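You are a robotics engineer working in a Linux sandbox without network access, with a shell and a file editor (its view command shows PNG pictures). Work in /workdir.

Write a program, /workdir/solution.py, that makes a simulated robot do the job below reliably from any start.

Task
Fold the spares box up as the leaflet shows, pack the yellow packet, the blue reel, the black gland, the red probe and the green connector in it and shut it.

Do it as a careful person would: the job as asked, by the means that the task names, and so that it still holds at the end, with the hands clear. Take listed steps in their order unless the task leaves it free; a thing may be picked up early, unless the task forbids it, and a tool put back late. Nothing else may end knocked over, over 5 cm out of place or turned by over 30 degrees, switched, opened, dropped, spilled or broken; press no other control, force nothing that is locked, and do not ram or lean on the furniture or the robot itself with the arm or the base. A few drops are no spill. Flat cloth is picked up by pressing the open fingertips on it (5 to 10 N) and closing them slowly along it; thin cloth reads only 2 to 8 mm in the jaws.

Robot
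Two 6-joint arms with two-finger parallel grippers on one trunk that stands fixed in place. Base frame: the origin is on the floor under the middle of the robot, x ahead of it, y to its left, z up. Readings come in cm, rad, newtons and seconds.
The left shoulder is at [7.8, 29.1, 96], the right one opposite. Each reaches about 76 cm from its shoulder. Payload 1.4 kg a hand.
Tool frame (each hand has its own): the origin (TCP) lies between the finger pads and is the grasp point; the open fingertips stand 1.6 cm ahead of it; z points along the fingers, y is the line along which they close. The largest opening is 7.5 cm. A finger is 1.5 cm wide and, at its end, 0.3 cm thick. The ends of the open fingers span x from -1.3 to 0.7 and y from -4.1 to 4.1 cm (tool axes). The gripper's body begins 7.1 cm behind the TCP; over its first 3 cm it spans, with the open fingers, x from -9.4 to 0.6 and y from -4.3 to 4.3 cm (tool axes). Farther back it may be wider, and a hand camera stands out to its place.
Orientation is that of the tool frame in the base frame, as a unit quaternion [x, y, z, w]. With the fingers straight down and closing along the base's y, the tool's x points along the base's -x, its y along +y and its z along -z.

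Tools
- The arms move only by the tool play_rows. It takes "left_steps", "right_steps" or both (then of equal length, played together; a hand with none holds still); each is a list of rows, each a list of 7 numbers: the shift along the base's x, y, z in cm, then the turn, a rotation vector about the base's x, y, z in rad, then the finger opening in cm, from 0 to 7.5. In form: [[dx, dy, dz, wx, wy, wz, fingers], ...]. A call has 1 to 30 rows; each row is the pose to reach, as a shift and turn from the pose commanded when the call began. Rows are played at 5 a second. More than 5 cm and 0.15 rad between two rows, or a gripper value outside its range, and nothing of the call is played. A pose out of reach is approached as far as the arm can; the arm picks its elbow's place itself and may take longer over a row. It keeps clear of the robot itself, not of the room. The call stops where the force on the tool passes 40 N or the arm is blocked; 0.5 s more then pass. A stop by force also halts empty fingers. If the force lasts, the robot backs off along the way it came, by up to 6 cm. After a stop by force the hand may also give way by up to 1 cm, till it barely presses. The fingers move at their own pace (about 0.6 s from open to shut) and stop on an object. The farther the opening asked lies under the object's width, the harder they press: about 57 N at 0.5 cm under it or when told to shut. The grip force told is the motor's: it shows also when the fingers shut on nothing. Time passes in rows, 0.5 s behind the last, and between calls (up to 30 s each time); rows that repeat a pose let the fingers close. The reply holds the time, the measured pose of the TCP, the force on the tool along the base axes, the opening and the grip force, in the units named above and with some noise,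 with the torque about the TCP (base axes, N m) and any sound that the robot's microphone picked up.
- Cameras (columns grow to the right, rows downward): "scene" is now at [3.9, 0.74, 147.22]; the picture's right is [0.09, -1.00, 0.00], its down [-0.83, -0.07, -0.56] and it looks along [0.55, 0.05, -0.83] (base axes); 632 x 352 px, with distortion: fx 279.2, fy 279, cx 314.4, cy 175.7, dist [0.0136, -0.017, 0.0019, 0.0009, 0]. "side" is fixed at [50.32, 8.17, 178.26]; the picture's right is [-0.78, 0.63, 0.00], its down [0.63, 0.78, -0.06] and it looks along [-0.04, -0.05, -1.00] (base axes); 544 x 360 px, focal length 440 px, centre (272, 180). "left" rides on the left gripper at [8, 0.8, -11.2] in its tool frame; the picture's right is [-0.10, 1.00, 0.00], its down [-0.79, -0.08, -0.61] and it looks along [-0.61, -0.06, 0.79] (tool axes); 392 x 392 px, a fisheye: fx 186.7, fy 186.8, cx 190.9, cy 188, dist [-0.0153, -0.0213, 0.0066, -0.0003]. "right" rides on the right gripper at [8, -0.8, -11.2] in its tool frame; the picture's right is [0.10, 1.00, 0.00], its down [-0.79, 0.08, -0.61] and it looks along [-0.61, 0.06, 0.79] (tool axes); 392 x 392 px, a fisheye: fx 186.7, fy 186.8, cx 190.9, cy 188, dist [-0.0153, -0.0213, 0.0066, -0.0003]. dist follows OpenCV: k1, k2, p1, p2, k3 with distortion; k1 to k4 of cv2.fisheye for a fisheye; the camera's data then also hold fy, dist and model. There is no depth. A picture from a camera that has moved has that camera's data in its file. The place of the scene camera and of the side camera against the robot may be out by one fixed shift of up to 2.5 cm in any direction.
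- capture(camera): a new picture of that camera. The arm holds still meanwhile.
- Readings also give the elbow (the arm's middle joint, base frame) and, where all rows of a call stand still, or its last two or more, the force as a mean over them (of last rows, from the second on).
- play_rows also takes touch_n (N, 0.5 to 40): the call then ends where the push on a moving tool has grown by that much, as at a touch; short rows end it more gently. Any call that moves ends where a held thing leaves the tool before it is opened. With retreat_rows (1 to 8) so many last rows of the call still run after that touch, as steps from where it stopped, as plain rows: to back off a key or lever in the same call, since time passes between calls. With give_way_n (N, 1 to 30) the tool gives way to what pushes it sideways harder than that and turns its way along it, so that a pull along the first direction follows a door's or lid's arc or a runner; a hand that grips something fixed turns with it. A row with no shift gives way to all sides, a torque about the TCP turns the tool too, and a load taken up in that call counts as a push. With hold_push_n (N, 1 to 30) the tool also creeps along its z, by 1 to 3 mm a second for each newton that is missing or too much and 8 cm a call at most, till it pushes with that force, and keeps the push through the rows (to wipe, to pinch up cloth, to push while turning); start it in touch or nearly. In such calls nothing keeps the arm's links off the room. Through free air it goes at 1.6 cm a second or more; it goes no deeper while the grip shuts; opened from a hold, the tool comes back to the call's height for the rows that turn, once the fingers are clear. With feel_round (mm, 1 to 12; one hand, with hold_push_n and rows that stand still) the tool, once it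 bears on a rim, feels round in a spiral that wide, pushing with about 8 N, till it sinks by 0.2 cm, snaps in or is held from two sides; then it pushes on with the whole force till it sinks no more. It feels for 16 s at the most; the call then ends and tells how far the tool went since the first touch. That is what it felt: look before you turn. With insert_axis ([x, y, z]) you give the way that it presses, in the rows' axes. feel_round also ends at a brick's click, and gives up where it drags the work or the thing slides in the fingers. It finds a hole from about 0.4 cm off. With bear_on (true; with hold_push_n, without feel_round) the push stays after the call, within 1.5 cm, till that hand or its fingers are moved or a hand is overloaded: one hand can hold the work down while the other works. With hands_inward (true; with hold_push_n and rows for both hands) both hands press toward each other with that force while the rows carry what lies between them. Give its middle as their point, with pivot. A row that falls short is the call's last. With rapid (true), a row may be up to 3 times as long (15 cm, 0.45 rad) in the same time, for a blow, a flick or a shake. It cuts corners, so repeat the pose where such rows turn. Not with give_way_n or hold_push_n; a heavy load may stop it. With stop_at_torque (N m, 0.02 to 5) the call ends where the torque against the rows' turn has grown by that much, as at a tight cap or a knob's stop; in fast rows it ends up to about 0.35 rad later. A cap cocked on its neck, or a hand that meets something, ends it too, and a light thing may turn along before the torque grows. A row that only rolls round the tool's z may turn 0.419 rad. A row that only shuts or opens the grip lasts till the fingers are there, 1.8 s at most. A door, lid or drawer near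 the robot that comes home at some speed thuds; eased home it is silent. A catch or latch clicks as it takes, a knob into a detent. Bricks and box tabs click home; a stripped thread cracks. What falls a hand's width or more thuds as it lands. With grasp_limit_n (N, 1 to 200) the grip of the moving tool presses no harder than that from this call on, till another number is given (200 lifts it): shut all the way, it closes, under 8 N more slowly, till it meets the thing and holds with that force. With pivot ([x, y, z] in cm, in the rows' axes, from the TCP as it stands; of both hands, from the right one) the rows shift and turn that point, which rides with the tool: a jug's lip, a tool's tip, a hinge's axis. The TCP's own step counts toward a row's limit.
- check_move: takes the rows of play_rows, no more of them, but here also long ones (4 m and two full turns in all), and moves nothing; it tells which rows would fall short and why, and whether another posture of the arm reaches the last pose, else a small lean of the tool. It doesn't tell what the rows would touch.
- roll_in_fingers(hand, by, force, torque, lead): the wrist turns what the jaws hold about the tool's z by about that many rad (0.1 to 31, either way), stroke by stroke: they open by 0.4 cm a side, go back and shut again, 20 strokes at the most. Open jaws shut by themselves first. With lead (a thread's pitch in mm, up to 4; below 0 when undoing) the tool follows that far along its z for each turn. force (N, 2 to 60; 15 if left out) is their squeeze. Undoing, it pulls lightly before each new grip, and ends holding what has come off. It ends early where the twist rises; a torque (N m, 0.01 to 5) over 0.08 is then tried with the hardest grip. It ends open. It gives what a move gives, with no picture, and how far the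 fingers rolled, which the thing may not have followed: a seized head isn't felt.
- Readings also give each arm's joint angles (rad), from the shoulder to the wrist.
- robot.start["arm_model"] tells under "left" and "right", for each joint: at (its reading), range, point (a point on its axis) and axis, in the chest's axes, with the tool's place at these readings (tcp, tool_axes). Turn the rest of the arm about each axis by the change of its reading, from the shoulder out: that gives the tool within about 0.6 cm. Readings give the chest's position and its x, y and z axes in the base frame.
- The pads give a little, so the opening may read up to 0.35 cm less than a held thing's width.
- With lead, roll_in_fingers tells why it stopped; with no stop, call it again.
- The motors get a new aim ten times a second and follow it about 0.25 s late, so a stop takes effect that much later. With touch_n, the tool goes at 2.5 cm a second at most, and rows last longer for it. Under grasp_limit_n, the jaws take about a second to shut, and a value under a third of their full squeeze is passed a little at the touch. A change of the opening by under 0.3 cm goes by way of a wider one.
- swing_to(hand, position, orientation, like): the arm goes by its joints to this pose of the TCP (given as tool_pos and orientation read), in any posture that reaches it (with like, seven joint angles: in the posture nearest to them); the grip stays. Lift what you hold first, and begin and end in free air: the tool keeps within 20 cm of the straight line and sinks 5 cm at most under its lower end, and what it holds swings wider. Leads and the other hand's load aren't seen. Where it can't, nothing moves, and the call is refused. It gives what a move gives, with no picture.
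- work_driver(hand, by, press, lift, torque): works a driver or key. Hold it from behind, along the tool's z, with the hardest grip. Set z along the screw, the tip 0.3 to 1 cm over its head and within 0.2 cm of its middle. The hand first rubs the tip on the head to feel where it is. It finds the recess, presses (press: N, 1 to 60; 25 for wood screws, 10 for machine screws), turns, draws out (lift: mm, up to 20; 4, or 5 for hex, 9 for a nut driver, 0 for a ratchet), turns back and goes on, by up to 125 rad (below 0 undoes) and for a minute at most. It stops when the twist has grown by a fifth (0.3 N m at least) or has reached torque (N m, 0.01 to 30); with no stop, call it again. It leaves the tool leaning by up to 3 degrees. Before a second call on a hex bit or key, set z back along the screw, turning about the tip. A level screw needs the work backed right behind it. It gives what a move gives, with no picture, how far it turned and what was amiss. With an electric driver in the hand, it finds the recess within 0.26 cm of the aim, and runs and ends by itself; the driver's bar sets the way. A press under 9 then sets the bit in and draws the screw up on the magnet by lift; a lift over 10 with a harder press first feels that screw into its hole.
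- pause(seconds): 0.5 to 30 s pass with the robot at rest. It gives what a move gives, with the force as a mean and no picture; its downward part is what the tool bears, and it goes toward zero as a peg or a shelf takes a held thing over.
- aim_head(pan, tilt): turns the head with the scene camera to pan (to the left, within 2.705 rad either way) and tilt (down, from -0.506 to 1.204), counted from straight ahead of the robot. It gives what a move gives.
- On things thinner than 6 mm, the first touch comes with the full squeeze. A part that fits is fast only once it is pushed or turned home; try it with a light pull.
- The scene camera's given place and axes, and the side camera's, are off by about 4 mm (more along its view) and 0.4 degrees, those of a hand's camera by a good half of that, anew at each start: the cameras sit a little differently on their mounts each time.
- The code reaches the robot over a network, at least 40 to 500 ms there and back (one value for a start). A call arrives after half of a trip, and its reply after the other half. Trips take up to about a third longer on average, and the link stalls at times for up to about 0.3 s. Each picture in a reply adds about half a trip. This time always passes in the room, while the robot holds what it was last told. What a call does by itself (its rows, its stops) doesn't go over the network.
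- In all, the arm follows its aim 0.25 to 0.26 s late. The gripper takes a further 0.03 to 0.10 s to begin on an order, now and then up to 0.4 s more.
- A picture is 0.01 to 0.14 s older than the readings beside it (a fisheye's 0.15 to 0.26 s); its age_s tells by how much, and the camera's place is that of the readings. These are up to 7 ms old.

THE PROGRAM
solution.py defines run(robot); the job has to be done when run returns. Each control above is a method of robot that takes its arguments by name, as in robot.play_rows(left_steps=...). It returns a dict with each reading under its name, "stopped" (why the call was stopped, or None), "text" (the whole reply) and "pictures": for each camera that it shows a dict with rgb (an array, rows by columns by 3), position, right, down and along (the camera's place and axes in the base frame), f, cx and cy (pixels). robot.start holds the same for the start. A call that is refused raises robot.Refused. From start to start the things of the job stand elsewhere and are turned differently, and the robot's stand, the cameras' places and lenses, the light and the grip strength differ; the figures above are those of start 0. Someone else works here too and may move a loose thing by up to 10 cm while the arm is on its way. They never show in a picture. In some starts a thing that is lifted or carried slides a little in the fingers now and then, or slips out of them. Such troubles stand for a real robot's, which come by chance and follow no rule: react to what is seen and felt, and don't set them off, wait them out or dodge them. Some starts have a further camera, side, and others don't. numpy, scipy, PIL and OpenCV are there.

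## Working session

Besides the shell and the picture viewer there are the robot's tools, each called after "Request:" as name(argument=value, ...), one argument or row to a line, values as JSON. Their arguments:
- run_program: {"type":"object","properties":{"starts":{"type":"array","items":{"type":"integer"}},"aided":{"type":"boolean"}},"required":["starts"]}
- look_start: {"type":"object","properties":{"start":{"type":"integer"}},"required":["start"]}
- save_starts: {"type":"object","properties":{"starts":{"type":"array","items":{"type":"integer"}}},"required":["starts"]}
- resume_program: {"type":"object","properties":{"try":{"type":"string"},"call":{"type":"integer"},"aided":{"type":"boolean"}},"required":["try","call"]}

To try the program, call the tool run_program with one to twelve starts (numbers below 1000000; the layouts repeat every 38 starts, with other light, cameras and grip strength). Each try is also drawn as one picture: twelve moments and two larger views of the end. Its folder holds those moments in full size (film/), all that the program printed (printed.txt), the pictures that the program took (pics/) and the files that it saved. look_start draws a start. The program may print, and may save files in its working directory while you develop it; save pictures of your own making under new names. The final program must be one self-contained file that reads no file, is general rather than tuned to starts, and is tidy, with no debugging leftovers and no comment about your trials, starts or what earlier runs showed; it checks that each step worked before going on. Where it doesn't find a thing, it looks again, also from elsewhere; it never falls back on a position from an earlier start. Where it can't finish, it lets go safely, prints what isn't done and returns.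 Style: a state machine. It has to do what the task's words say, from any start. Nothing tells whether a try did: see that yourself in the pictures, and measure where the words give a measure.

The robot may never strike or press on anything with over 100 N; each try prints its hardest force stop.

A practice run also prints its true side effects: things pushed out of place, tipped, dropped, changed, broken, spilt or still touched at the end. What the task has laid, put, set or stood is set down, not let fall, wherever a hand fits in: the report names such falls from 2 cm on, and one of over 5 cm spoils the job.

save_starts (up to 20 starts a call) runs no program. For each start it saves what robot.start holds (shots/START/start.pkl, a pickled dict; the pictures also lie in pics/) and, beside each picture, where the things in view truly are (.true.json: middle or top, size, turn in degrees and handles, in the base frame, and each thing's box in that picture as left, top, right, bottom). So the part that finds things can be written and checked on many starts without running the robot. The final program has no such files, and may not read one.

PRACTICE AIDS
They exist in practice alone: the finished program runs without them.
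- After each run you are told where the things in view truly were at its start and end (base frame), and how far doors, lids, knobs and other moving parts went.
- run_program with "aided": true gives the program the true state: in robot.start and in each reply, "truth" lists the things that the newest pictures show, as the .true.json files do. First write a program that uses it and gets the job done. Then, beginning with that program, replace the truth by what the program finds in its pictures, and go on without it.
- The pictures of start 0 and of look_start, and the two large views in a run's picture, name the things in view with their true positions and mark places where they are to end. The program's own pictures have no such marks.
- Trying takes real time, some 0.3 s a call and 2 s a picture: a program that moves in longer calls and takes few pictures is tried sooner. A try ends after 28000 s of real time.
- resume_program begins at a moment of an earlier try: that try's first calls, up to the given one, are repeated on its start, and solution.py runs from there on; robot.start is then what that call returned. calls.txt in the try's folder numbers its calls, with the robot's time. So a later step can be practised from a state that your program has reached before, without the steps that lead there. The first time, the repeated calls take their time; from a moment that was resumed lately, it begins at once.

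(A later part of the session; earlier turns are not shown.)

```bash
cd /workdir; wc -l p/*; cat p/7_hands.py
```

```text
   121 p/1_geo.py
   404 p/2_arm.py
   133 p/3_box.py
    76 p/45_parts.py
   232 p/4_see.py
    61 p/5_cal.py
   188 p/6_bench.py
   501 p/7_hands.py
   406 p/8_job.py
  2122 total


# ------------------------------------------------------------------ handling

def along_panels(*steps, outside=0.0):
    """The point reached from the back wall's hinge by steps of (fold, length), then that far outside the last panel."""
    point, slope = vec(0, 7.15, CARD / 2), 0
    for fold, length in steps:
        slope += fold
        point = point + length * vec(0, cosd(slope), sind(slope))
    return point + outside * vec(0, sind(slope), -cosd(slope))


WALL = 86       # the back wall's angle while the wings hook on the ears
# The lid's way up: the back wall's angle, the lid's, how far from the lid's hinge it is pushed and how hard.
SWING = ((25, 8, 12, 1), (38, 12, 12, 1), (50, 15, 12, 1), (65, 22, 10, 1.5), (78, 30, 8, 2), (85, 40, 6.3, 2.5),
         (87, 50, 6, 3), (WALL, 57, 6, 3))
# The tilts and forces with which the hand tries, in turn, to get a flat panel's edge off the table.
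STROKES = ((-3.3, 20.5), (-3.3, 19), (-4.3, 19), (-2.8, 21.5), (-3.8, 17))


class Hands:
    """What the hands do to the box and the parts. Points and directions are in the box frame."""

    def __init__(self, bench):
        self.bench, self.rig = bench, bench.rig
        self.sense = bench.sense
        self.front_arm, self.lid_arm = self.rig.arms[::int(self.sense)]

    @property
    def box(self):
        return self.bench.box

    def own_end(self, arm):
< truncated lines 106-299 >
... option[2] / 3000 + abs(option[3]) / 100)
        ways = arm.plan(plan, options, 1.2)
        arm.travel(ways[0])
        arm.settle(ways[1])
        arm.go(*ways[2:13], step=1.3, hold=6, ramp=True, grasp_limit_n=25)
        arm.go(*ways[13:], step=1.5, ramp=True)

    def at_front(self, y, z, tilt=0, gap=0, push=(0, 0, 0), x=4):
        """A waypoint of the inner fingertip at the front wall, the hand leaning toward the robot."""
        R = tool_axes(Y * sind(tilt) - Z * cosd(tilt), -self.sense * Y) @ turn(Y, -25)
        return self.box.way((x * self.sense, y, z), R, gap, push, TIP - Y * self.sense * (gap / 2 + 0.15))

    def fingertips(self, arm):
        return apply(inverse(self.box.pose) @ arm.pose(), TIP)

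    def work_front(self, way, **options):
        """A move at the front wall. A stop ends only this move: letting go would make the wall spring open."""
        try:
            self.front_arm.follow(self.front_arm.eased(way), **options)
        except Stopped:
            self.lid_arm.follow(self.lid_arm.pressing, step=1)

    def roll_front(self):
        """Raises the front wall and rolls the inner wall over the ears, ending with both between the pads."""
        arm, way = self.front_arm, self.at_front
        # A wall that has sprung back half rolled no longer draws itself upright: the outer finger has to push it.
        again = self.box.angles['front wall'] > 20
        if again:
            arm.travel(way(-12, 11, 42, 5))
            ways = [way(-12, 6.3, 42, 5), way(-7.5, 6.3, 42, 5, (0, 1, -1)), way(-3.7, 6.2, 39, 4.8, (0, 3.5, -3))]
        else:
            arm.travel(way(-20, 6, 35))
            arm.go(way(-19.5, 0.7, 35), step=1.5, hold=1)
            ways = [way(-16.5, 0.7, 35)]
            ways += [way(-7.15 - reach * cosd(fold), 0.14 + reach * sind(fold), 35, gap, vec(0, sind(fold), cosd(fold)) * 1.5)
                     for fold, reach, gap in ((15, 8.8, 0), (30, 8.5, 0), (45, 8.2, 0), (60, 8, 1.5), (75, 8, 2.5), (90, 8, 3.5))]
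            ways += [way(-5.5, 7.8, 35, 4.4, (0, 2, -0.5)), way(-4.6, 7.2, 35, 4.9, (0, 2.5, -2.5)),
                     way(-3.5, 6.4, 35, 4.8, (0, 3.5, -4.5))]
        ways += [way(y, z, tilt, gap, (0, inward, -down)) for y, z, tilt, gap, inward, down in
                 ((-3.45, 5.4, 33, 4.5, 3.5, 6), (-3.45, 4.5, 26, 4.3, 3, 7), (-3.55, 3.55, 17, 3.95, 1.5, 7))]
        arm.follow(*ways, step=1.2, ramp=True, hold=1, grasp_limit_n=200)
        self.note('rolled')
        for inward, down in ((0, 8), (3, 12), (-3, 12), (4, 16), (-5, 16), (4, 17.5), (-5, 17.5)):
            if self.fingertips(arm)[2] < 2:
                break
            self.work_front(way(-3.6, 2.4, 8, 3.75, (0, inward, -down)), step=1, hold=1)
            if self.fingertips(arm)[2] < 2.8:
                break
        self.note(f'down {inward} {down}')
        self.work_front(way(-4.7, 1.6, -2, 2.6, -3.5 * Z), step=1.2, ramp=True)

    def straddle_front(self):
        """Lowers the open fingers over a front wall that stands rolled over."""
        way = self.at_front(-4.7, 1.6, -2, 3.4)
        self.front_arm.travel(way.moved(8 * Z))
        self.front_arm.settle(way.moved(5 * Z))
        self.front_arm.go(way, step=1.2, grasp_limit_n=200)

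    def lock_front(self):
        """Squeezes the inner wall's foot up to the slots and eases off, so that the tabs drop into them; lets go."""
        arm, way = self.front_arm, self.at_front
        for slack in (0.05, 0.12, 0.02, 0.08):
            if self.rig.clicks >= 2 or arm.gap > 4.3:
                break
            for tilt, gap in ((-8, 1.7), (0, 1.1)):
                self.work_front(replace(way(-6.05, 1.15, tilt, gap), gap=0), step=0.5, hold=4)
            self.note('squeezed')
            if (width := arm.gap + slack) > 1.3:
                break
            self.work_front(way(-6.25, 1.15, 0, width), hold=4)
            self.note(f'relaxed {slack}')
            self.work_front(way(-6.25, 1.15, 0, width, -9 * Z), step=0.7, hold=2)
            self.note('eased')
            self.work_front(way(-5.6, 1.3, -4, 2.2), step=1, hold=1)
        for x, z in ((4, 2), (4, 2), (4.3, 2.6), (7, 9)):
            arm.follow(way(-3.5, z, 0, 6.5, x=x), step=2)
        self.note('let go')

    def press_wall_top(self):
        """Drives the inner wall's tabs home from above."""
        self.front_arm.press(self.at_front(-6.45, 5.55, 5, push=-25 * Z, x=0))
        self.front_arm.rise()

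    def behind(self, point, tilt, push=(0, 0, 0), gap=0):
        """A waypoint of the lid hand's leading fingertip, the hand leaning away from the box."""
        R = tool_axes(-Y * sind(tilt) - Z * cosd(tilt), -self.sense * Y) @ turn(Y, -18)
        return self.box.way(point, R, gap, push, TIP + Y * self.sense * (gap / 2 + 0.15))

    def lift_lid(self):
        """Takes the flap between the pads and lifts the lid by it, so that it springs back clear of the table."""
        arm, angles = self.lid_arm, self.box.angles

        def way(wall, lid, gap=0.0, along=1.7, force=0.0):
            flap = angles['flap'] - wall / 8
            R = self.behind(np.zeros(3), 90 - wall - lid - flap).pose[:3, :3]
            push = self.box.pose[:3, :3] @ vec(0, -sind(wall + lid), cosd(wall + lid)) * force
            return Way.to(apply(self.box.pose, along_panels((wall, 5.12), (lid, 13.3), (flap, along))), R, gap, push)

        start = max(0, angles['back wall']), max(0, angles['lid'])
        arm.travel(way(*start, 3.2, 8))
        arm.settle(way(*start, 3.2, 5.5))
        arm.go(way(*start, 3.2), step=1.2, hold=1)
        arm.grip(0, hold=4, grasp_limit_n=20)
        folds = [fold for fold in ((10, 4), (22, 9), (35, 14), (48, 20)) if sum(fold) > sum(start)]
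        arm.follow(*(way(*fold, force=1.5) for fold in folds), step=1.5, hold=8)
        arm.follow(way(35, 14, force=1), way(22, 8), step=1.5)
        arm.go(way(20, 7, 3.2), way(20, 7, 3.2, 8), step=1.5)

    def on_lid(self, wall, lid, along, force):
        """The waypoint at which the lid hand bears on the lid's outside, that far from its hinge."""
        slope = wall + lid
        point = along_panels((wall, 5.12), (lid, along), outside=np.interp(slope, (30, 70), (0.8, 0.2)))
        return self.behind(point, np.interp(slope, (30, 90, 150), (48, 42, 32)), force * vec(0, -sind(slope), cosd(slope)))

    def astride_lid(self, lid, moment=0.0, backing=0.0, along=6.0):
        """The waypoint at which one fingertip holds the lid at that angle, against its crease and that moment in N cm,
        while the other one backs the upright wall with that force."""
        moment += np.clip(0.5 * (lid - self.box.angles['lid']), 0, 0.26 * lid)
        tip = along_panels((WALL, 5.12), (lid, along), outside=0.2)
        spread = tip - along_panels((WALL, 4.75 - along / 10), outside=0.2)
        push = max(0.3, moment / along) * vec(0, -sind(WALL + lid), cosd(WALL + lid)) - backing * Y
        return replace(self.behind(tip, 180 - bearing(spread[1:]), push, norm(spread) - 0.15), at=TIP)

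    def on_flap(self, lid, flap, along, force, off=0.0):
        """The waypoint at which the front hand bears on the flap's outside while the back wall stands."""
        slope = WALL + lid + flap
        _, y, z = along_panels((WALL, 5.12), (lid, 13.3), (flap, along), outside=0.2 + off)
        return self.at_front(y, z, 42, 0, force * vec(0, -sind(slope), cosd(slope)), x=0)

    def swing_lid(self, folds):
        """Sets the lid hand behind the lid and pushes it up through these stations of on_lid."""
        pusher, back = self.lid_arm, self.box.pose[:3, 1]
        wall, lid = self.box.angles['back wall'], self.box.angles['lid']
        start = self.on_lid(wall, lid, folds[0][2], 0)
        pusher.travel(start.moved(5 * back + 6 * Z))
        pusher.follow(start.moved(4 * back), start, *(self.on_lid(*fold) for fold in folds if sum(fold[:2]) > wall + lid),
                      step=1.5, grasp_limit_n=200)

    def raise_lid(self):
        """Stands the back wall and the lid up, and lets them spring back."""
        self.swing_lid(SWING[:5])
        self.rig.pause(3)
        last = self.on_lid(30, 6, 12, 0)
        self.lid_arm.go(self.on_lid(65, 22, 10, 1), self.on_lid(48, 14, 12, 0), last, last.moved(4 * self.box.pose[:3, 1]),
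                        last.moved(5 * self.box.pose[:3, 1] + 6 * Z), step=2)

    def lower_lid(self):
        """Swings the lid over until the wings are in and the flap hangs before the front wall, and holds it there."""
        holder, pusher, rest = self.front_arm, self.lid_arm, self.box.angles['lid']
        holder.press(self.at_front(-6.3, 5.45, 50, push=(0, 1, -9), x=0))
        # A lid that has been down before is slack: only a push next to its hinge stands the back wall up.
        folds = SWING if rest < 28 else [(wall, min(rest + wall / 7, 64), 1.6, wall / 18) for wall in (55, 70, 80, WALL)]
        self.swing_lid(folds)
        _, lid, along, force = folds[-1]
        tip, normal = along_panels((WALL, 5.12), (lid, along), outside=0.2), vec(0, -sind(WALL + lid), cosd(WALL + lid))
        pusher.follow(self.behind(tip, 177 - WALL - lid, force * normal, along + 1.4),
                      self.astride_lid(lid, backing=1.5, along=along), self.astride_lid(58, backing=2), step=0.7, ramp=True)
        self.note('astride')
        holder.trim, holder.pressing = np.zeros(6), None
        holder.follow(*(self.at_front(y, z, 50, x=0) for y, z in ((-6.3, 5.9), (-7.5, 6.5), (-11.5, 8), (-12, 14))), step=1.5)
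        pusher.settle(self.astride_lid(62, backing=1), 0.06)

    def tuck_flap(self):
        """Bends the flap in over the front wall while the lid comes down, and presses the lid home."""
        tucker, pusher, rest = self.front_arm, self.lid_arm, self.box.angles['flap']
        tucker.go(self.on_flap(62, rest, 3.0, 0, off=3))
        tucker.settle(self.on_flap(62, rest, 3.0, 0, off=1.5))
        self.note('ready')

        def both(lid, flap, along, extra=0.0):
            force = 0.36 * (flap - rest + 3) / along
            return {tucker: self.on_flap(lid, flap, along, force),
                    pusher: self.astride_lid(lid, extra - force * (along + 13.3 * cosd(flap)), -force * sind(WALL + lid + flap))}

        def play(*steps):
            self.rig.move({arm: [both(*step)[arm] for step in steps] for arm in (tucker, pusher)}, 0.6, hold=1)

        play(*((62, flap, np.interp(flap, (50, 105), (3.1, 2.8))) for flap in np.linspace(rest, 102, 7)))
        self.note('swept')
        self.rig.settle(both(63, 104, 2.8), 0.08)
        self.note('settled')
        play((68, 104, 2.8), (73, 103, 2.8))
        self.note('above')
        play((77, 101, 2.7, 5), (81, 98, 2.1, 20))
        self.note('entered')
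        tucker.trim = np.zeros(6)
        self.rig.move({tucker: [self.at_front(y, z, 42, x=0) for y, z in ((-6.3, 6.4), (-8, 7.2), (-11, 10))],
                       pusher: [self.astride_lid(85, 25, 3)]}, 0.7)
        self.note('released')
        pusher.trim = np.zeros(6)
        pusher.follow(self.astride_lid(95, 60, 4), step=0.5, hold=4)
        self.note('home')
        pusher.leave(0.3 * Z + 0.6 * self.box.pose[:3, 1], 2 * Z + self.box.pose[:3, 1], 8 * Z + 2 * self.box.pose[:3, 1])

    def press_lid(self):
        """Presses a lid that is nearly shut home, next to the flap."""
        self.front_arm.press(self.box.way((0, -3.5, 5), self.inward(self.front_arm, 20), 0, -10 * Z))
        self.rig.pause(10)
        self.front_arm.rise()

    def note(self, tag):
        pass

    @staticmethod
    def grasp(part, place, heading, tilt):
        """The waypoints from which a part is looked at and at which the open fingers stand round it.
        The heading is counted from its length."""
        width = part.size[0] if part.round else abs(cosd(heading)) * part.size[1] + abs(sind(heading)) * part.size[0]
        R, slant = place[:3, :3] @ facing(heading, tilt), 0.6 * abs(sind(tilt))
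        way = Way.to(apply(place, Z * (0.4 + slant)) + R[:, 2] * slant, R, min(WIDE, width + 2.2))
        return [way.moved(5 * Z - 6 * R[:, 2], WIDE), way]

    def draw_closer(self, arm, part):
        """Slides a part that lies too far off for any grip toward the arm, under the fingertips."""
        place = self.bench.places[part]
        away = unit((place[:3, 3] - arm.chain.shoulder) * (1, 1, 0))

        def plan(tilt, roll):
            start = Way.to(apply(place, 1.7 * Z), facing(bearing(away), tilt) @ turn(Z, roll), 0, -4 * Z)
            return [start.moved(4 * Z), start, replace(start.moved(-9 * away), push=-4 * Z - 2 * away)]

        above, start, end = arm.plan(plan, product((45, 52, 58, 64), (0, 90, -90)), 0.7)
        arm.travel(above)
        arm.settle(start.moved(1.5 * Z), 0.06)
        arm.go(start, end, step=0.7, hold=2)
        arm.leave(0.8 * Z, 5 * Z)

    def pick(self, arm, part, grip):
        """Looks at a part from close by and takes it up. Tells whether it is in the fingers."""
        for _ in range(2):
            expected = self.bench.places[part]
            above, way = self.grasp(part, expected, *grip)
            arm.travel(above)
            arm.go(above, hold=1)
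            if not self.bench.locate(part, arm):
                return False
            above, way = self.grasp(part, self.bench.places[part], *grip)
            if arm.margin([above, way]) < 0:
                return False
            if norm(self.bench.places[part][:3, 3] - expected[:3, 3]) < 3:
                break
        arm.settle(way.moved(3 * Z))
        arm.go(way, step=1.2)
        arm.grip(0, hold=4, grasp_limit_n=30)
        if arm.gap < 0.7 * part.size[1]:
            arm.grip(way.gap, hold=2)
            arm.go(way.moved(8 * Z), step=2)
            return False
        arm.load = way
        return self.carry(arm, partial(arm.go, way.moved(3 * Z, 0), step=1.5))

    @staticmethod
    def carry(arm, move):
        """Makes a move with a part, going on if it only shifts in the fingers. Tells whether it is still held."""
        for _ in range(4):
            if arm.gap < 0.6 or move() is None:
                break
            arm.grip(0, hold=3)
        if arm.gap < 0.6:
            arm.load = None
        return arm.load is not None

    def put(self, arm, way):
        """Carries the part just above what is in its path and sets it down. Tells whether it was held till then."""
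        surface, path = self.box.surface(), np.linspace(apply(arm.pose(), TIP), way.point, 20)
        height = surface[cdist(surface[:, :2], path[:, :2]).min(1) < 9, 2].max(initial=TABLE + 2) + 2.5
        moves = (partial(arm.travel, way.moved(Z * (height - way.point[2]), 0), height),
                 partial(arm.settle, way.moved(2.6 * Z, 0)), partial(arm.go, way.moved(-0.1 * Z, 0), step=0.8, hold=1))
        if not all(self.carry(arm, move) for move in moves):
            return False
        gap, arm.load = arm.gap + 1, None
        arm.grip(gap, hold=2)
        arm.go(way.moved(Z * 3, gap), way.moved(Z * 8, gap), step=2)
        return True
```

```bash
cd /workdir; cat p/8_job.py
```

```text
# ------------------------------------------------------------------ the job

class State(Enum):
    SURVEY = 'finding the box and the parts'
    CLEAR = 'making room for the box'
    SIDES = 'folding up the sides'
    EARS = 'folding in the ears'
    FRONT = 'rolling over the front wall'
    WINGS = 'folding in the wings and the flap'
    LID = 'raising the lid'
    PACK = 'packing the parts'
    SHUT = 'shutting the box'
    DONE = 'done'
    RECOVER = 'backing off'
    GIVE_UP = 'giving up'


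# The angles at which the hinges should come to rest while the box stands open.
OPEN = ({name: 86 if 'side' in name else 101 if 'wing' in name else 92 for name in HINGES} |
        {'front wall': 90, 'wall top': 84, 'inner wall': 96, 'back wall': 38, 'lid': 10, 'flap': 60})
# Where the box is best worked on: x, y, its turn, and how far its middle keeps from the leaflet and the table's edge.
STANDS = {'far side': (38.5, 5, 8, 19.5, 6), 'near edge': (38.5, 5, 8, 15.5, 10.3), 'near side': (38.5, 5, 8, 15.5, 6),
          'square': (40, 0, 0, 16.5, 6), 'front': (40, 0, 0, 14.5, 6), 'lid': (40, 0, 0, 15, 10)}
# Spots round the flat blank that the fingers need as well.
FINGER_ROOM = np.vstack([lattice((-5, 0, 5), (-21,), (0,)), lattice((-15.8, 15.8), (-5, -2, 2, 5), (0,)),
                         lattice((-14.3, 14.3), (18, 21, 23), (0,)), lattice((-3, 0, 3), (31.8,), (0,))])


def wished(*names):
    return {name: OPEN[name] for name in names}


def corners(part, place):
    half = vec(*part.size) / 2
    return apply(place, part.body * (1, 1, 0) if part.round else lattice((-half[0], 0, half[0]), (-half[1], half[1]), (0,)))


class Job:
    """A state machine. Each state's handler does one thing, looks at the result and names the next state."""

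    def __init__(self, robot):
        self.rig = Rig(robot)
        self.bench = Bench(self.rig)
        self.hands = None
        self.tries = Counter()
        self.unpacked = list(PARTS)
        self.grips = {part: [] for part in PARTS}   # the grips tried on each part where it lies now
        self.state = self.step = State.SURVEY   # the step is the last state that was part of the job proper
        self.trouble = None

    def run(self):
        while self.state is not State.DONE:
            if self.state not in (State.RECOVER, State.GIVE_UP):
                self.step = self.state
            try:
                self.state = getattr(self, self.state.name.lower())()
            except Stopped:
                self.state = State.RECOVER
            except Stuck as trouble:
                self.state, self.trouble = State.GIVE_UP, trouble

    def may(self, what, limit):
        """Counts a try and tells whether it is within the limit."""
        self.tries[what] += 1
        return self.tries[what] <= limit

    def must(self, what, limit):
        if not self.may(what, limit):
            raise Stuck(f'{what} failed')

    @property
    def angles(self):
        return self.bench.box.angles

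    @property
    def lid_slope(self):
        return self.angles['back wall'] + self.angles['lid']

    def free_hands(self):
        """Lifts both hands off the work and sets down what they carry where it came from."""
        self.tries['blocked'] += 1
        arms, again = self.rig.arms[::(-1) ** self.tries['blocked']], self.tries['blocked'] > 1
        if not again and (holder := next((arm for arm in arms if arm.pressing), None)):
            # The box has to be held down while the other hand comes off it.
            arms = holder.other, holder
            holder.follow(holder.pressing, step=1)
        for arm in arms:
            if not arm.load and not arm.pressing:
                arm.grip(WIDE if self.step in (State.EARS, State.FRONT) else min(WIDE, arm.gap + 1.5), hold=2)
            arm.rise(4 * again * unit((arm.chain.shoulder - arm.reading()[:3, 3]) * (1, 1, 0)))
        for arm in self.rig.arms:
            if arm.load:
                self.hands.put(arm, arm.load)

    def recover(self):
        """Frees the hands after a move was cut short, and looks at what has come of it."""
        self.must('backing off', 40)
        self.free_hands()
        if self.step is not State.SURVEY:
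            self.bench.look()
        self.tries['blocked'] = 0
        return self.step

    def give_up(self):
        steps = list(State)
        undone = [state.value for state in steps[steps.index(self.step):steps.index(State.DONE)]]
        print(f'Stopped because {self.trouble}. Not done: {", ".join(undone)}.')
        if self.unpacked:
            print(f'Not packed: {", ".join(part.name for part in self.unpacked)}.')
        for _ in range(3):
            with suppress(Stopped):
                self.free_hands()
                self.bench.overview()
                break
        return State.DONE

    def survey(self):
        bench = self.bench
        self.must('the calibration', 4)
        if not bench.calibrate(bench.find_blank()):
            return State.SURVEY
        self.hands = Hands(bench)
        bench.map_table(bench.overview())
        bench.find_parts(PARTS)
        bench.map_table(bench.overview())
        return State.CLEAR

    def work_pose(self, stand):
        bench, sense = self.bench, self.hands.sense
        x, y, yaw, behind, before = STANDS[stand]
        return table_pose(max(min(x, bench.leaflet - behind), bench.front_edge + before),
                          min(y * sense, bench.left_edge - 29 + 9 * sense), 90 + (90 + yaw) * sense)

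    def bring(self, stand, crease=(0, 0, 0)):
        """Drags the box to a stand. A crease that is to be pressed on has to end over the table, or the box would tip."""
        goal = self.work_pose(stand)
        for attempt in range(7):
            change = difference(self.bench.box.pose, goal)
            near = abs(change[0]) < 1.6 and abs(change[1]) < 2.5 and abs(change[5]) < 0.07
            borne = apply(self.bench.box.pose, crease)[0] > self.bench.front_edge + 0.5
            if borne and (near or attempt >= 3):
                return
            if near:
                goal = pose(None, 0.4 * X) @ goal
            with self.bench.working({}):
                self.hands.drag(goal)
        raise Stuck('the box does not stay on the table')

    def arms_for(self, part):
        return sorted(self.rig.arms, key=lambda arm: norm(self.bench.places[part][:3, 3] - arm.chain.shoulder))

    def untried(self, part, grips):
        return [grip for grip in grips if grip not in self.grips[part]]

    def free_spots(self, part, arm, busy, relay):
        """Spots on the table for a part, the best first: clear of the busy points, uncrowded and in easy reach.
        A relay spot lies between the two arms, on the blank too while that is flat."""
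        spots, room = PLAN[::3, ::3].reshape(-1, 3), self.bench.room[::3, ::3].ravel()
        others = [self.bench.places[other][:3, 3] for other in self.unpacked if other is not part]
        room = np.minimum(room, cdist(spots, np.reshape(others, (-1, 3))).min(1, initial=99) - 3.5)
        distance = norm((spots - arm.chain.shoulder)[:, :2])
        leeway = np.full(len(spots), 99) if relay and self.step is State.CLEAR else busy.query(spots[:, :2])[0]
        leeway = leeway - part.size[0] / 2
        cost = (np.maximum(0, 4 - leeway) + 1.5 * np.maximum(0, 6 - room) + 0.3 * np.maximum(0, np.abs(distance - 38) - 10) +
                0.05 * norm(spots - (vec(40, 0, TABLE) if relay else self.bench.places[part][:3, 3])) * (1 + 5 * relay))
        usable = (room > 3.5) & (leeway > 1.7) & (distance < 56)
        return spots[usable][np.argsort(cost[usable])[:120]]

    def set_aside(self, part, busy):
        """Moves a part to a free spot from which it can be packed, or else to where the other hand can take it on."""
        bench, hands, place = self.bench, self.hands, self.bench.places[part]
        around, grips = {'obstacles': bench.box.surface()}, {}
        headings = [heading for heading in range(0, 360, 15) if part.size[0] < 6 or abs(sind(heading)) < 0.8]
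        options = sorted(self.untried(part, product(headings, (10, 25, -8, -22, 38, -32, 45, 50))),
                         key=lambda o: abs(o[1] - 8) + (not part.round) * (45 * abs(sind(2 * o[0])) + 20 * abs(sind(o[0]))))
        for arm in self.arms_for(part):
            grips[arm] = arm.choose(partial(hands.grasp, part, place), options, 1, **around)
        for relay, (arm, (grip, margin)) in product((False, True), grips.items()):
            spots, taker = self.free_spots(part, arm, busy, relay), arm.other if relay else arm
            for spot, skew in product(spots[:len(spots) * (margin > 0.1)], (0, 35, -35, 70, -70, 100, -100)):
                goal = table_pose(*spot[:2], bearing(spot - arm.chain.shoulder) - grip[0] + skew)
                goal[2, 3] += CARD * (norm(around['obstacles'] - spot).min() < 2)
                ways = hands.grasp(part, goal, *grip)
                if arm.margin(ways, **around) > min(margin, 1.2) - 0.1 and self.can_take(taker, part, goal, relay):
                    self.grips[part].append(grip)
                    if hands.pick(arm, part, grip) and hands.put(arm, ways[1]):
                        bench.places[part], self.grips[part] = goal, []
                    bench.find_parts(self.unpacked)
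                    return
        arm = self.arms_for(part)[0]
        if not 62 < norm((place[:3, 3] - arm.chain.shoulder)[:2]) < 78:
            raise Stuck(f'the {part.name} is out of reach')
        hands.draw_closer(arm, part)
        bench.find_parts(self.unpacked)

    def can_take(self, arm, part, place, only_take):
        if only_take:
            return any(arm.margin(self.hands.grasp(part, place, heading, 25)) > 1.5 for heading in (0, 180))
        return self.packing(arm, part, place, 1.4) is not None

    def packing(self, arm, part, place, needed):
        """The grip with which the arm can take a part from that place to its slot, and its pose there; or None."""
        hands = self.hands
        box = self.bench.box if self.step is State.PACK else Box(self.work_pose('lid'), OPEN)
        slot = apply(box.pose, (part.slot[0] * hands.sense, part.slot[1], CARD))
        azimuth = bearing(-hands.own_end(arm) if part.round else -hands.sense * X)

        def goal(heading):
            return pose(box.pose[:3, :3] @ turn(Z, azimuth - heading), slot)

        def plan(*grip):
            return hands.grasp(part, place, *grip) + hands.grasp(part, goal(grip[0]), *grip)

        options = [(heading, tilt) for tilt in (18, 8, 28, 36) for heading in range(0, 360, 45 if part.round else 180)]
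        grip, margin = arm.choose(plan, self.untried(part, options), 1.4, obstacles=box.surface())
        return (grip, goal(grip[0])) if margin >= needed else None

    def clear(self):
        """Sets aside each part that lies where the box will go, or that could not be packed from where it lies."""
        bench = self.bench
        blank = Box(np.eye(4)).surface()
        goals = [self.work_pose(stand) for stand in STANDS]
        path = [blend(bench.box.pose, goal, share) for goal in goals[:2] for share in np.linspace(0, 1, 6)]
        busy = cKDTree(np.vstack([apply(T, blank) for T in path + goals] + [apply(T, FINGER_ROOM) for T in goals])[:, :2])
        for part in PARTS:
            place = bench.places[part]
            in_the_way = busy.query(corners(part, place)[:, :2])[0].min() < 1.1
            if in_the_way or not any(self.packing(arm, part, place, 1) for arm in self.arms_for(part)):
                if self.may(f'setting aside the {part.name}', 5):
                    self.set_aside(part, busy)
                    return State.CLEAR
        bench.look()
        return State.SIDES

    def start_crease(self, arm, name, stand, enough):
        """Gives a panel that lies too flat for a finger one more stroke. Tells whether it needed one."""
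        angle, pushes = max(0, self.angles[name]), self.tries[f'folding the {name}']
        if angle > enough + 5 * pushes or angle > 15 and self.tries[f'deepening the {name}'] > 1 + pushes:
            return False
        self.tries[f'deepening the {name}'] += angle > 15
        self.must(f'creasing the {name}', 25)
        self.bring(stand, PANELS[name].hinge)
        with self.bench.working({name: 13 if name == 'wall top' else angle + 18}):
            self.hands.pinch_up(arm, name, angle, self.tries[f'creasing the {name}'] - 1)
        return True

    def sides(self):
        hands, names = self.hands, ('left side', 'right side')[::int(self.hands.sense)]
        creases = zip(('wall top', *names), ('far side', 'far side', 'near edge'), (10.5, 20, 26))
        if any(self.start_crease(hands.front_arm, *crease) for crease in creases):
            return State.SIDES
        for name, arm, stand in zip(names, (hands.front_arm, hands.lid_arm), ('far side', 'near side')):
            if self.angles[name] < 81 and self.may(f'folding the {name}', 3 if self.angles[name] > 76 else 5):
                self.bring(stand)
                with self.bench.working(wished(name) | {ear: -10 for ear in HINGES if PANELS[ear].parent == name}):
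                    hands.hold_down(arm.other, 9.5 * hands.own_end(arm.other)[1])
                    hands.push_over(arm, name, 152, 15.5, 14 + 1.3 * self.tries[f'folding the {name}'])
                    arm.other.rise()
                return State.SIDES
            if self.angles[name] < 70:
                raise Stuck(f'the {name} does not stay up')
        return State.EARS

    def ears(self):
        hands = self.hands
        for end, arm, y in (('back', hands.lid_arm, -10.5), ('front', hands.front_arm, 4.5)):
            names = [name for name in (f'left {end} ear', f'right {end} ear') if self.angles[name] < 76]
            if names:
                self.must(f'folding in the {end} ears', 4)
                self.bring('square')
                with self.bench.working(wished('left side', 'right side', *names) | {'wall top': 13}):
                    if end == 'front' and self.angles['wall top'] > 24 - 7 * (self.tries['folding in the front ears'] > 1):
                        hands.hold_down(arm, -15)
                        arm.rise()
                    hands.hold_down(arm.other, y)
                    for name in names:
                        hands.fold_ear(arm, name)
                    arm.other.rise()
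                return State.EARS
        return State.FRONT

    def front(self):
        """The wall is locked once both tabs have been heard to click home."""
        hands, locked = self.hands, wished('front wall', 'wall top', 'inner wall')
        standing = self.angles['front wall'] > 78 and self.angles['wall top'] + self.angles['inner wall'] > 160
        if not standing:
            self.must('rolling over the front wall', 7)
            self.rig.clicks = 0
        elif self.rig.clicks >= 2 or not self.may('driving the tabs home', 7):
            return State.WINGS
        elif self.tries['driving the tabs home'] % 2:
            with self.bench.working(locked):
                hands.press_wall_top()
            return State.FRONT
        self.bring('front')
        with self.bench.working(locked):
            hands.hold_down(hands.lid_arm, 4.5)
            if standing:
                hands.straddle_front()
            else:
                hands.roll_front()
            hands.lock_front()
            hands.lid_arm.rise()
        return State.FRONT

    def wings(self):
        if self.angles['front wall'] < 70:
            return State.FRONT
        hands, names = self.hands, (*('left wing', 'right wing')[::int(self.hands.sense)], 'flap')
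        creases = zip(names, ('square', 'lid', 'square'), (21, 28, 20))
        if any(self.start_crease(hands.lid_arm, *crease) for crease in creases):
            return State.WINGS
        for name in names:
            # The wings have to drop into the box freely; the flap keeps its spring, which holds the lid shut.
            if self.angles[name] < (45 if name == 'flap' else 85):
                self.must(f'folding the {name}', 5)
                self.bring('square')
                with self.bench.working(wished(name)):
                    if name == 'flap':
                        hands.hold_down(hands.front_arm, 14.5)
                        hands.push_over(hands.lid_arm, name, 97 + 7 * self.tries['folding the flap'], 20)
                    else:
                        hands.hold_down(hands.front_arm, 9, 22)
                        hands.push_over(hands.lid_arm, name, 165, (15, 18, 12)[(self.tries[f'folding the {name}'] - 1) % 3], 9.5)
                    hands.front_arm.rise()
                return State.WINGS
        return State.LID

    def lid(self):
        hands = self.hands
        if self.angles['front wall'] < 70:
            return State.FRONT
        if self.lid_slope > (36 if self.tries['raising the lid'] < 4 else 20):
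            return State.PACK
        self.must('raising the lid', 7)
        if self.lid_slope < 6:
            self.bring('lid')
        self.rig.headroom = TABLE + 20
        low = self.lid_slope < 16
        with self.bench.working({'back wall': 20, 'lid': 5, 'flap': self.angles['flap']} if low else wished('back wall', 'lid')):
            hands.hold_down(hands.front_arm, -1, 38)
            if low:
                hands.lift_lid()
            else:
                hands.raise_lid()
            hands.front_arm.rise()
        return State.LID

    def inside(self, part, slack):
        """Whether a part lies in the box and, but for that slack, out of the way of the wings and the flap."""
        x, y, _ = apply(inverse(self.bench.box.pose), corners(part, self.bench.places[part])).T
        return np.abs(x).max() < 7.8 + slack and -5.3 - slack < y.min() and y.max() < 7 + slack

    def pack(self):
        if not self.unpacked:
            return State.SHUT
        bench, hands, part = self.bench, self.hands, self.unpacked[0]
        self.must(f'packing the {part.name}', 7)
        for arm in self.arms_for(part):
            if plan := self.packing(arm, part, bench.places[part], 0.5):
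                grip, goal = plan
                above, way = hands.grasp(part, goal, *grip)
                self.grips[part].append(grip)
                with bench.working({}):
                    laid = hands.pick(arm, part, grip) and hands.put(arm, way)
                    if laid:
                        bench.places[part], self.grips[part] = goal, []
                        arm.go(replace(above, gap=None), above, hold=2)
                        bench.locate(part, arm)
                if not laid:
                    bench.find_parts(self.unpacked)
                if self.inside(part, 0 if self.tries[f'packing the {part.name}'] < 3 else 2):
                    self.unpacked.remove(part)
                return State.PACK
        if self.inside(part, 2):
            self.unpacked.remove(part)
        else:
            self.set_aside(part, cKDTree(bench.box.surface()[:, :2]))
        return State.PACK

    def shut(self):
        shut = {'back wall': 88, 'lid': 93, 'flap': 86}
        if self.angles['front wall'] < 70:
            raise Stuck('the front wall has come open')
        if self.lid_slope <= 20:
            return State.LID
        if self.lid_slope > 163 and self.angles['flap'] > 70:
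            if self.lid_slope > (176 if self.may('pressing the lid', 2) else 171):
                return State.DONE
            self.must('shutting the lid', 6)
            with self.bench.working(shut):
                self.hands.press_lid()
            return State.SHUT
        self.must('shutting the lid', 6)
        self.rig.headroom = TABLE + 22
        with self.bench.working(shut):
            self.hands.lower_lid()
            self.hands.tuck_flap()
            self.rig.pause(5)
        return State.SHUT


def run(robot):
    Job(robot).run()
```

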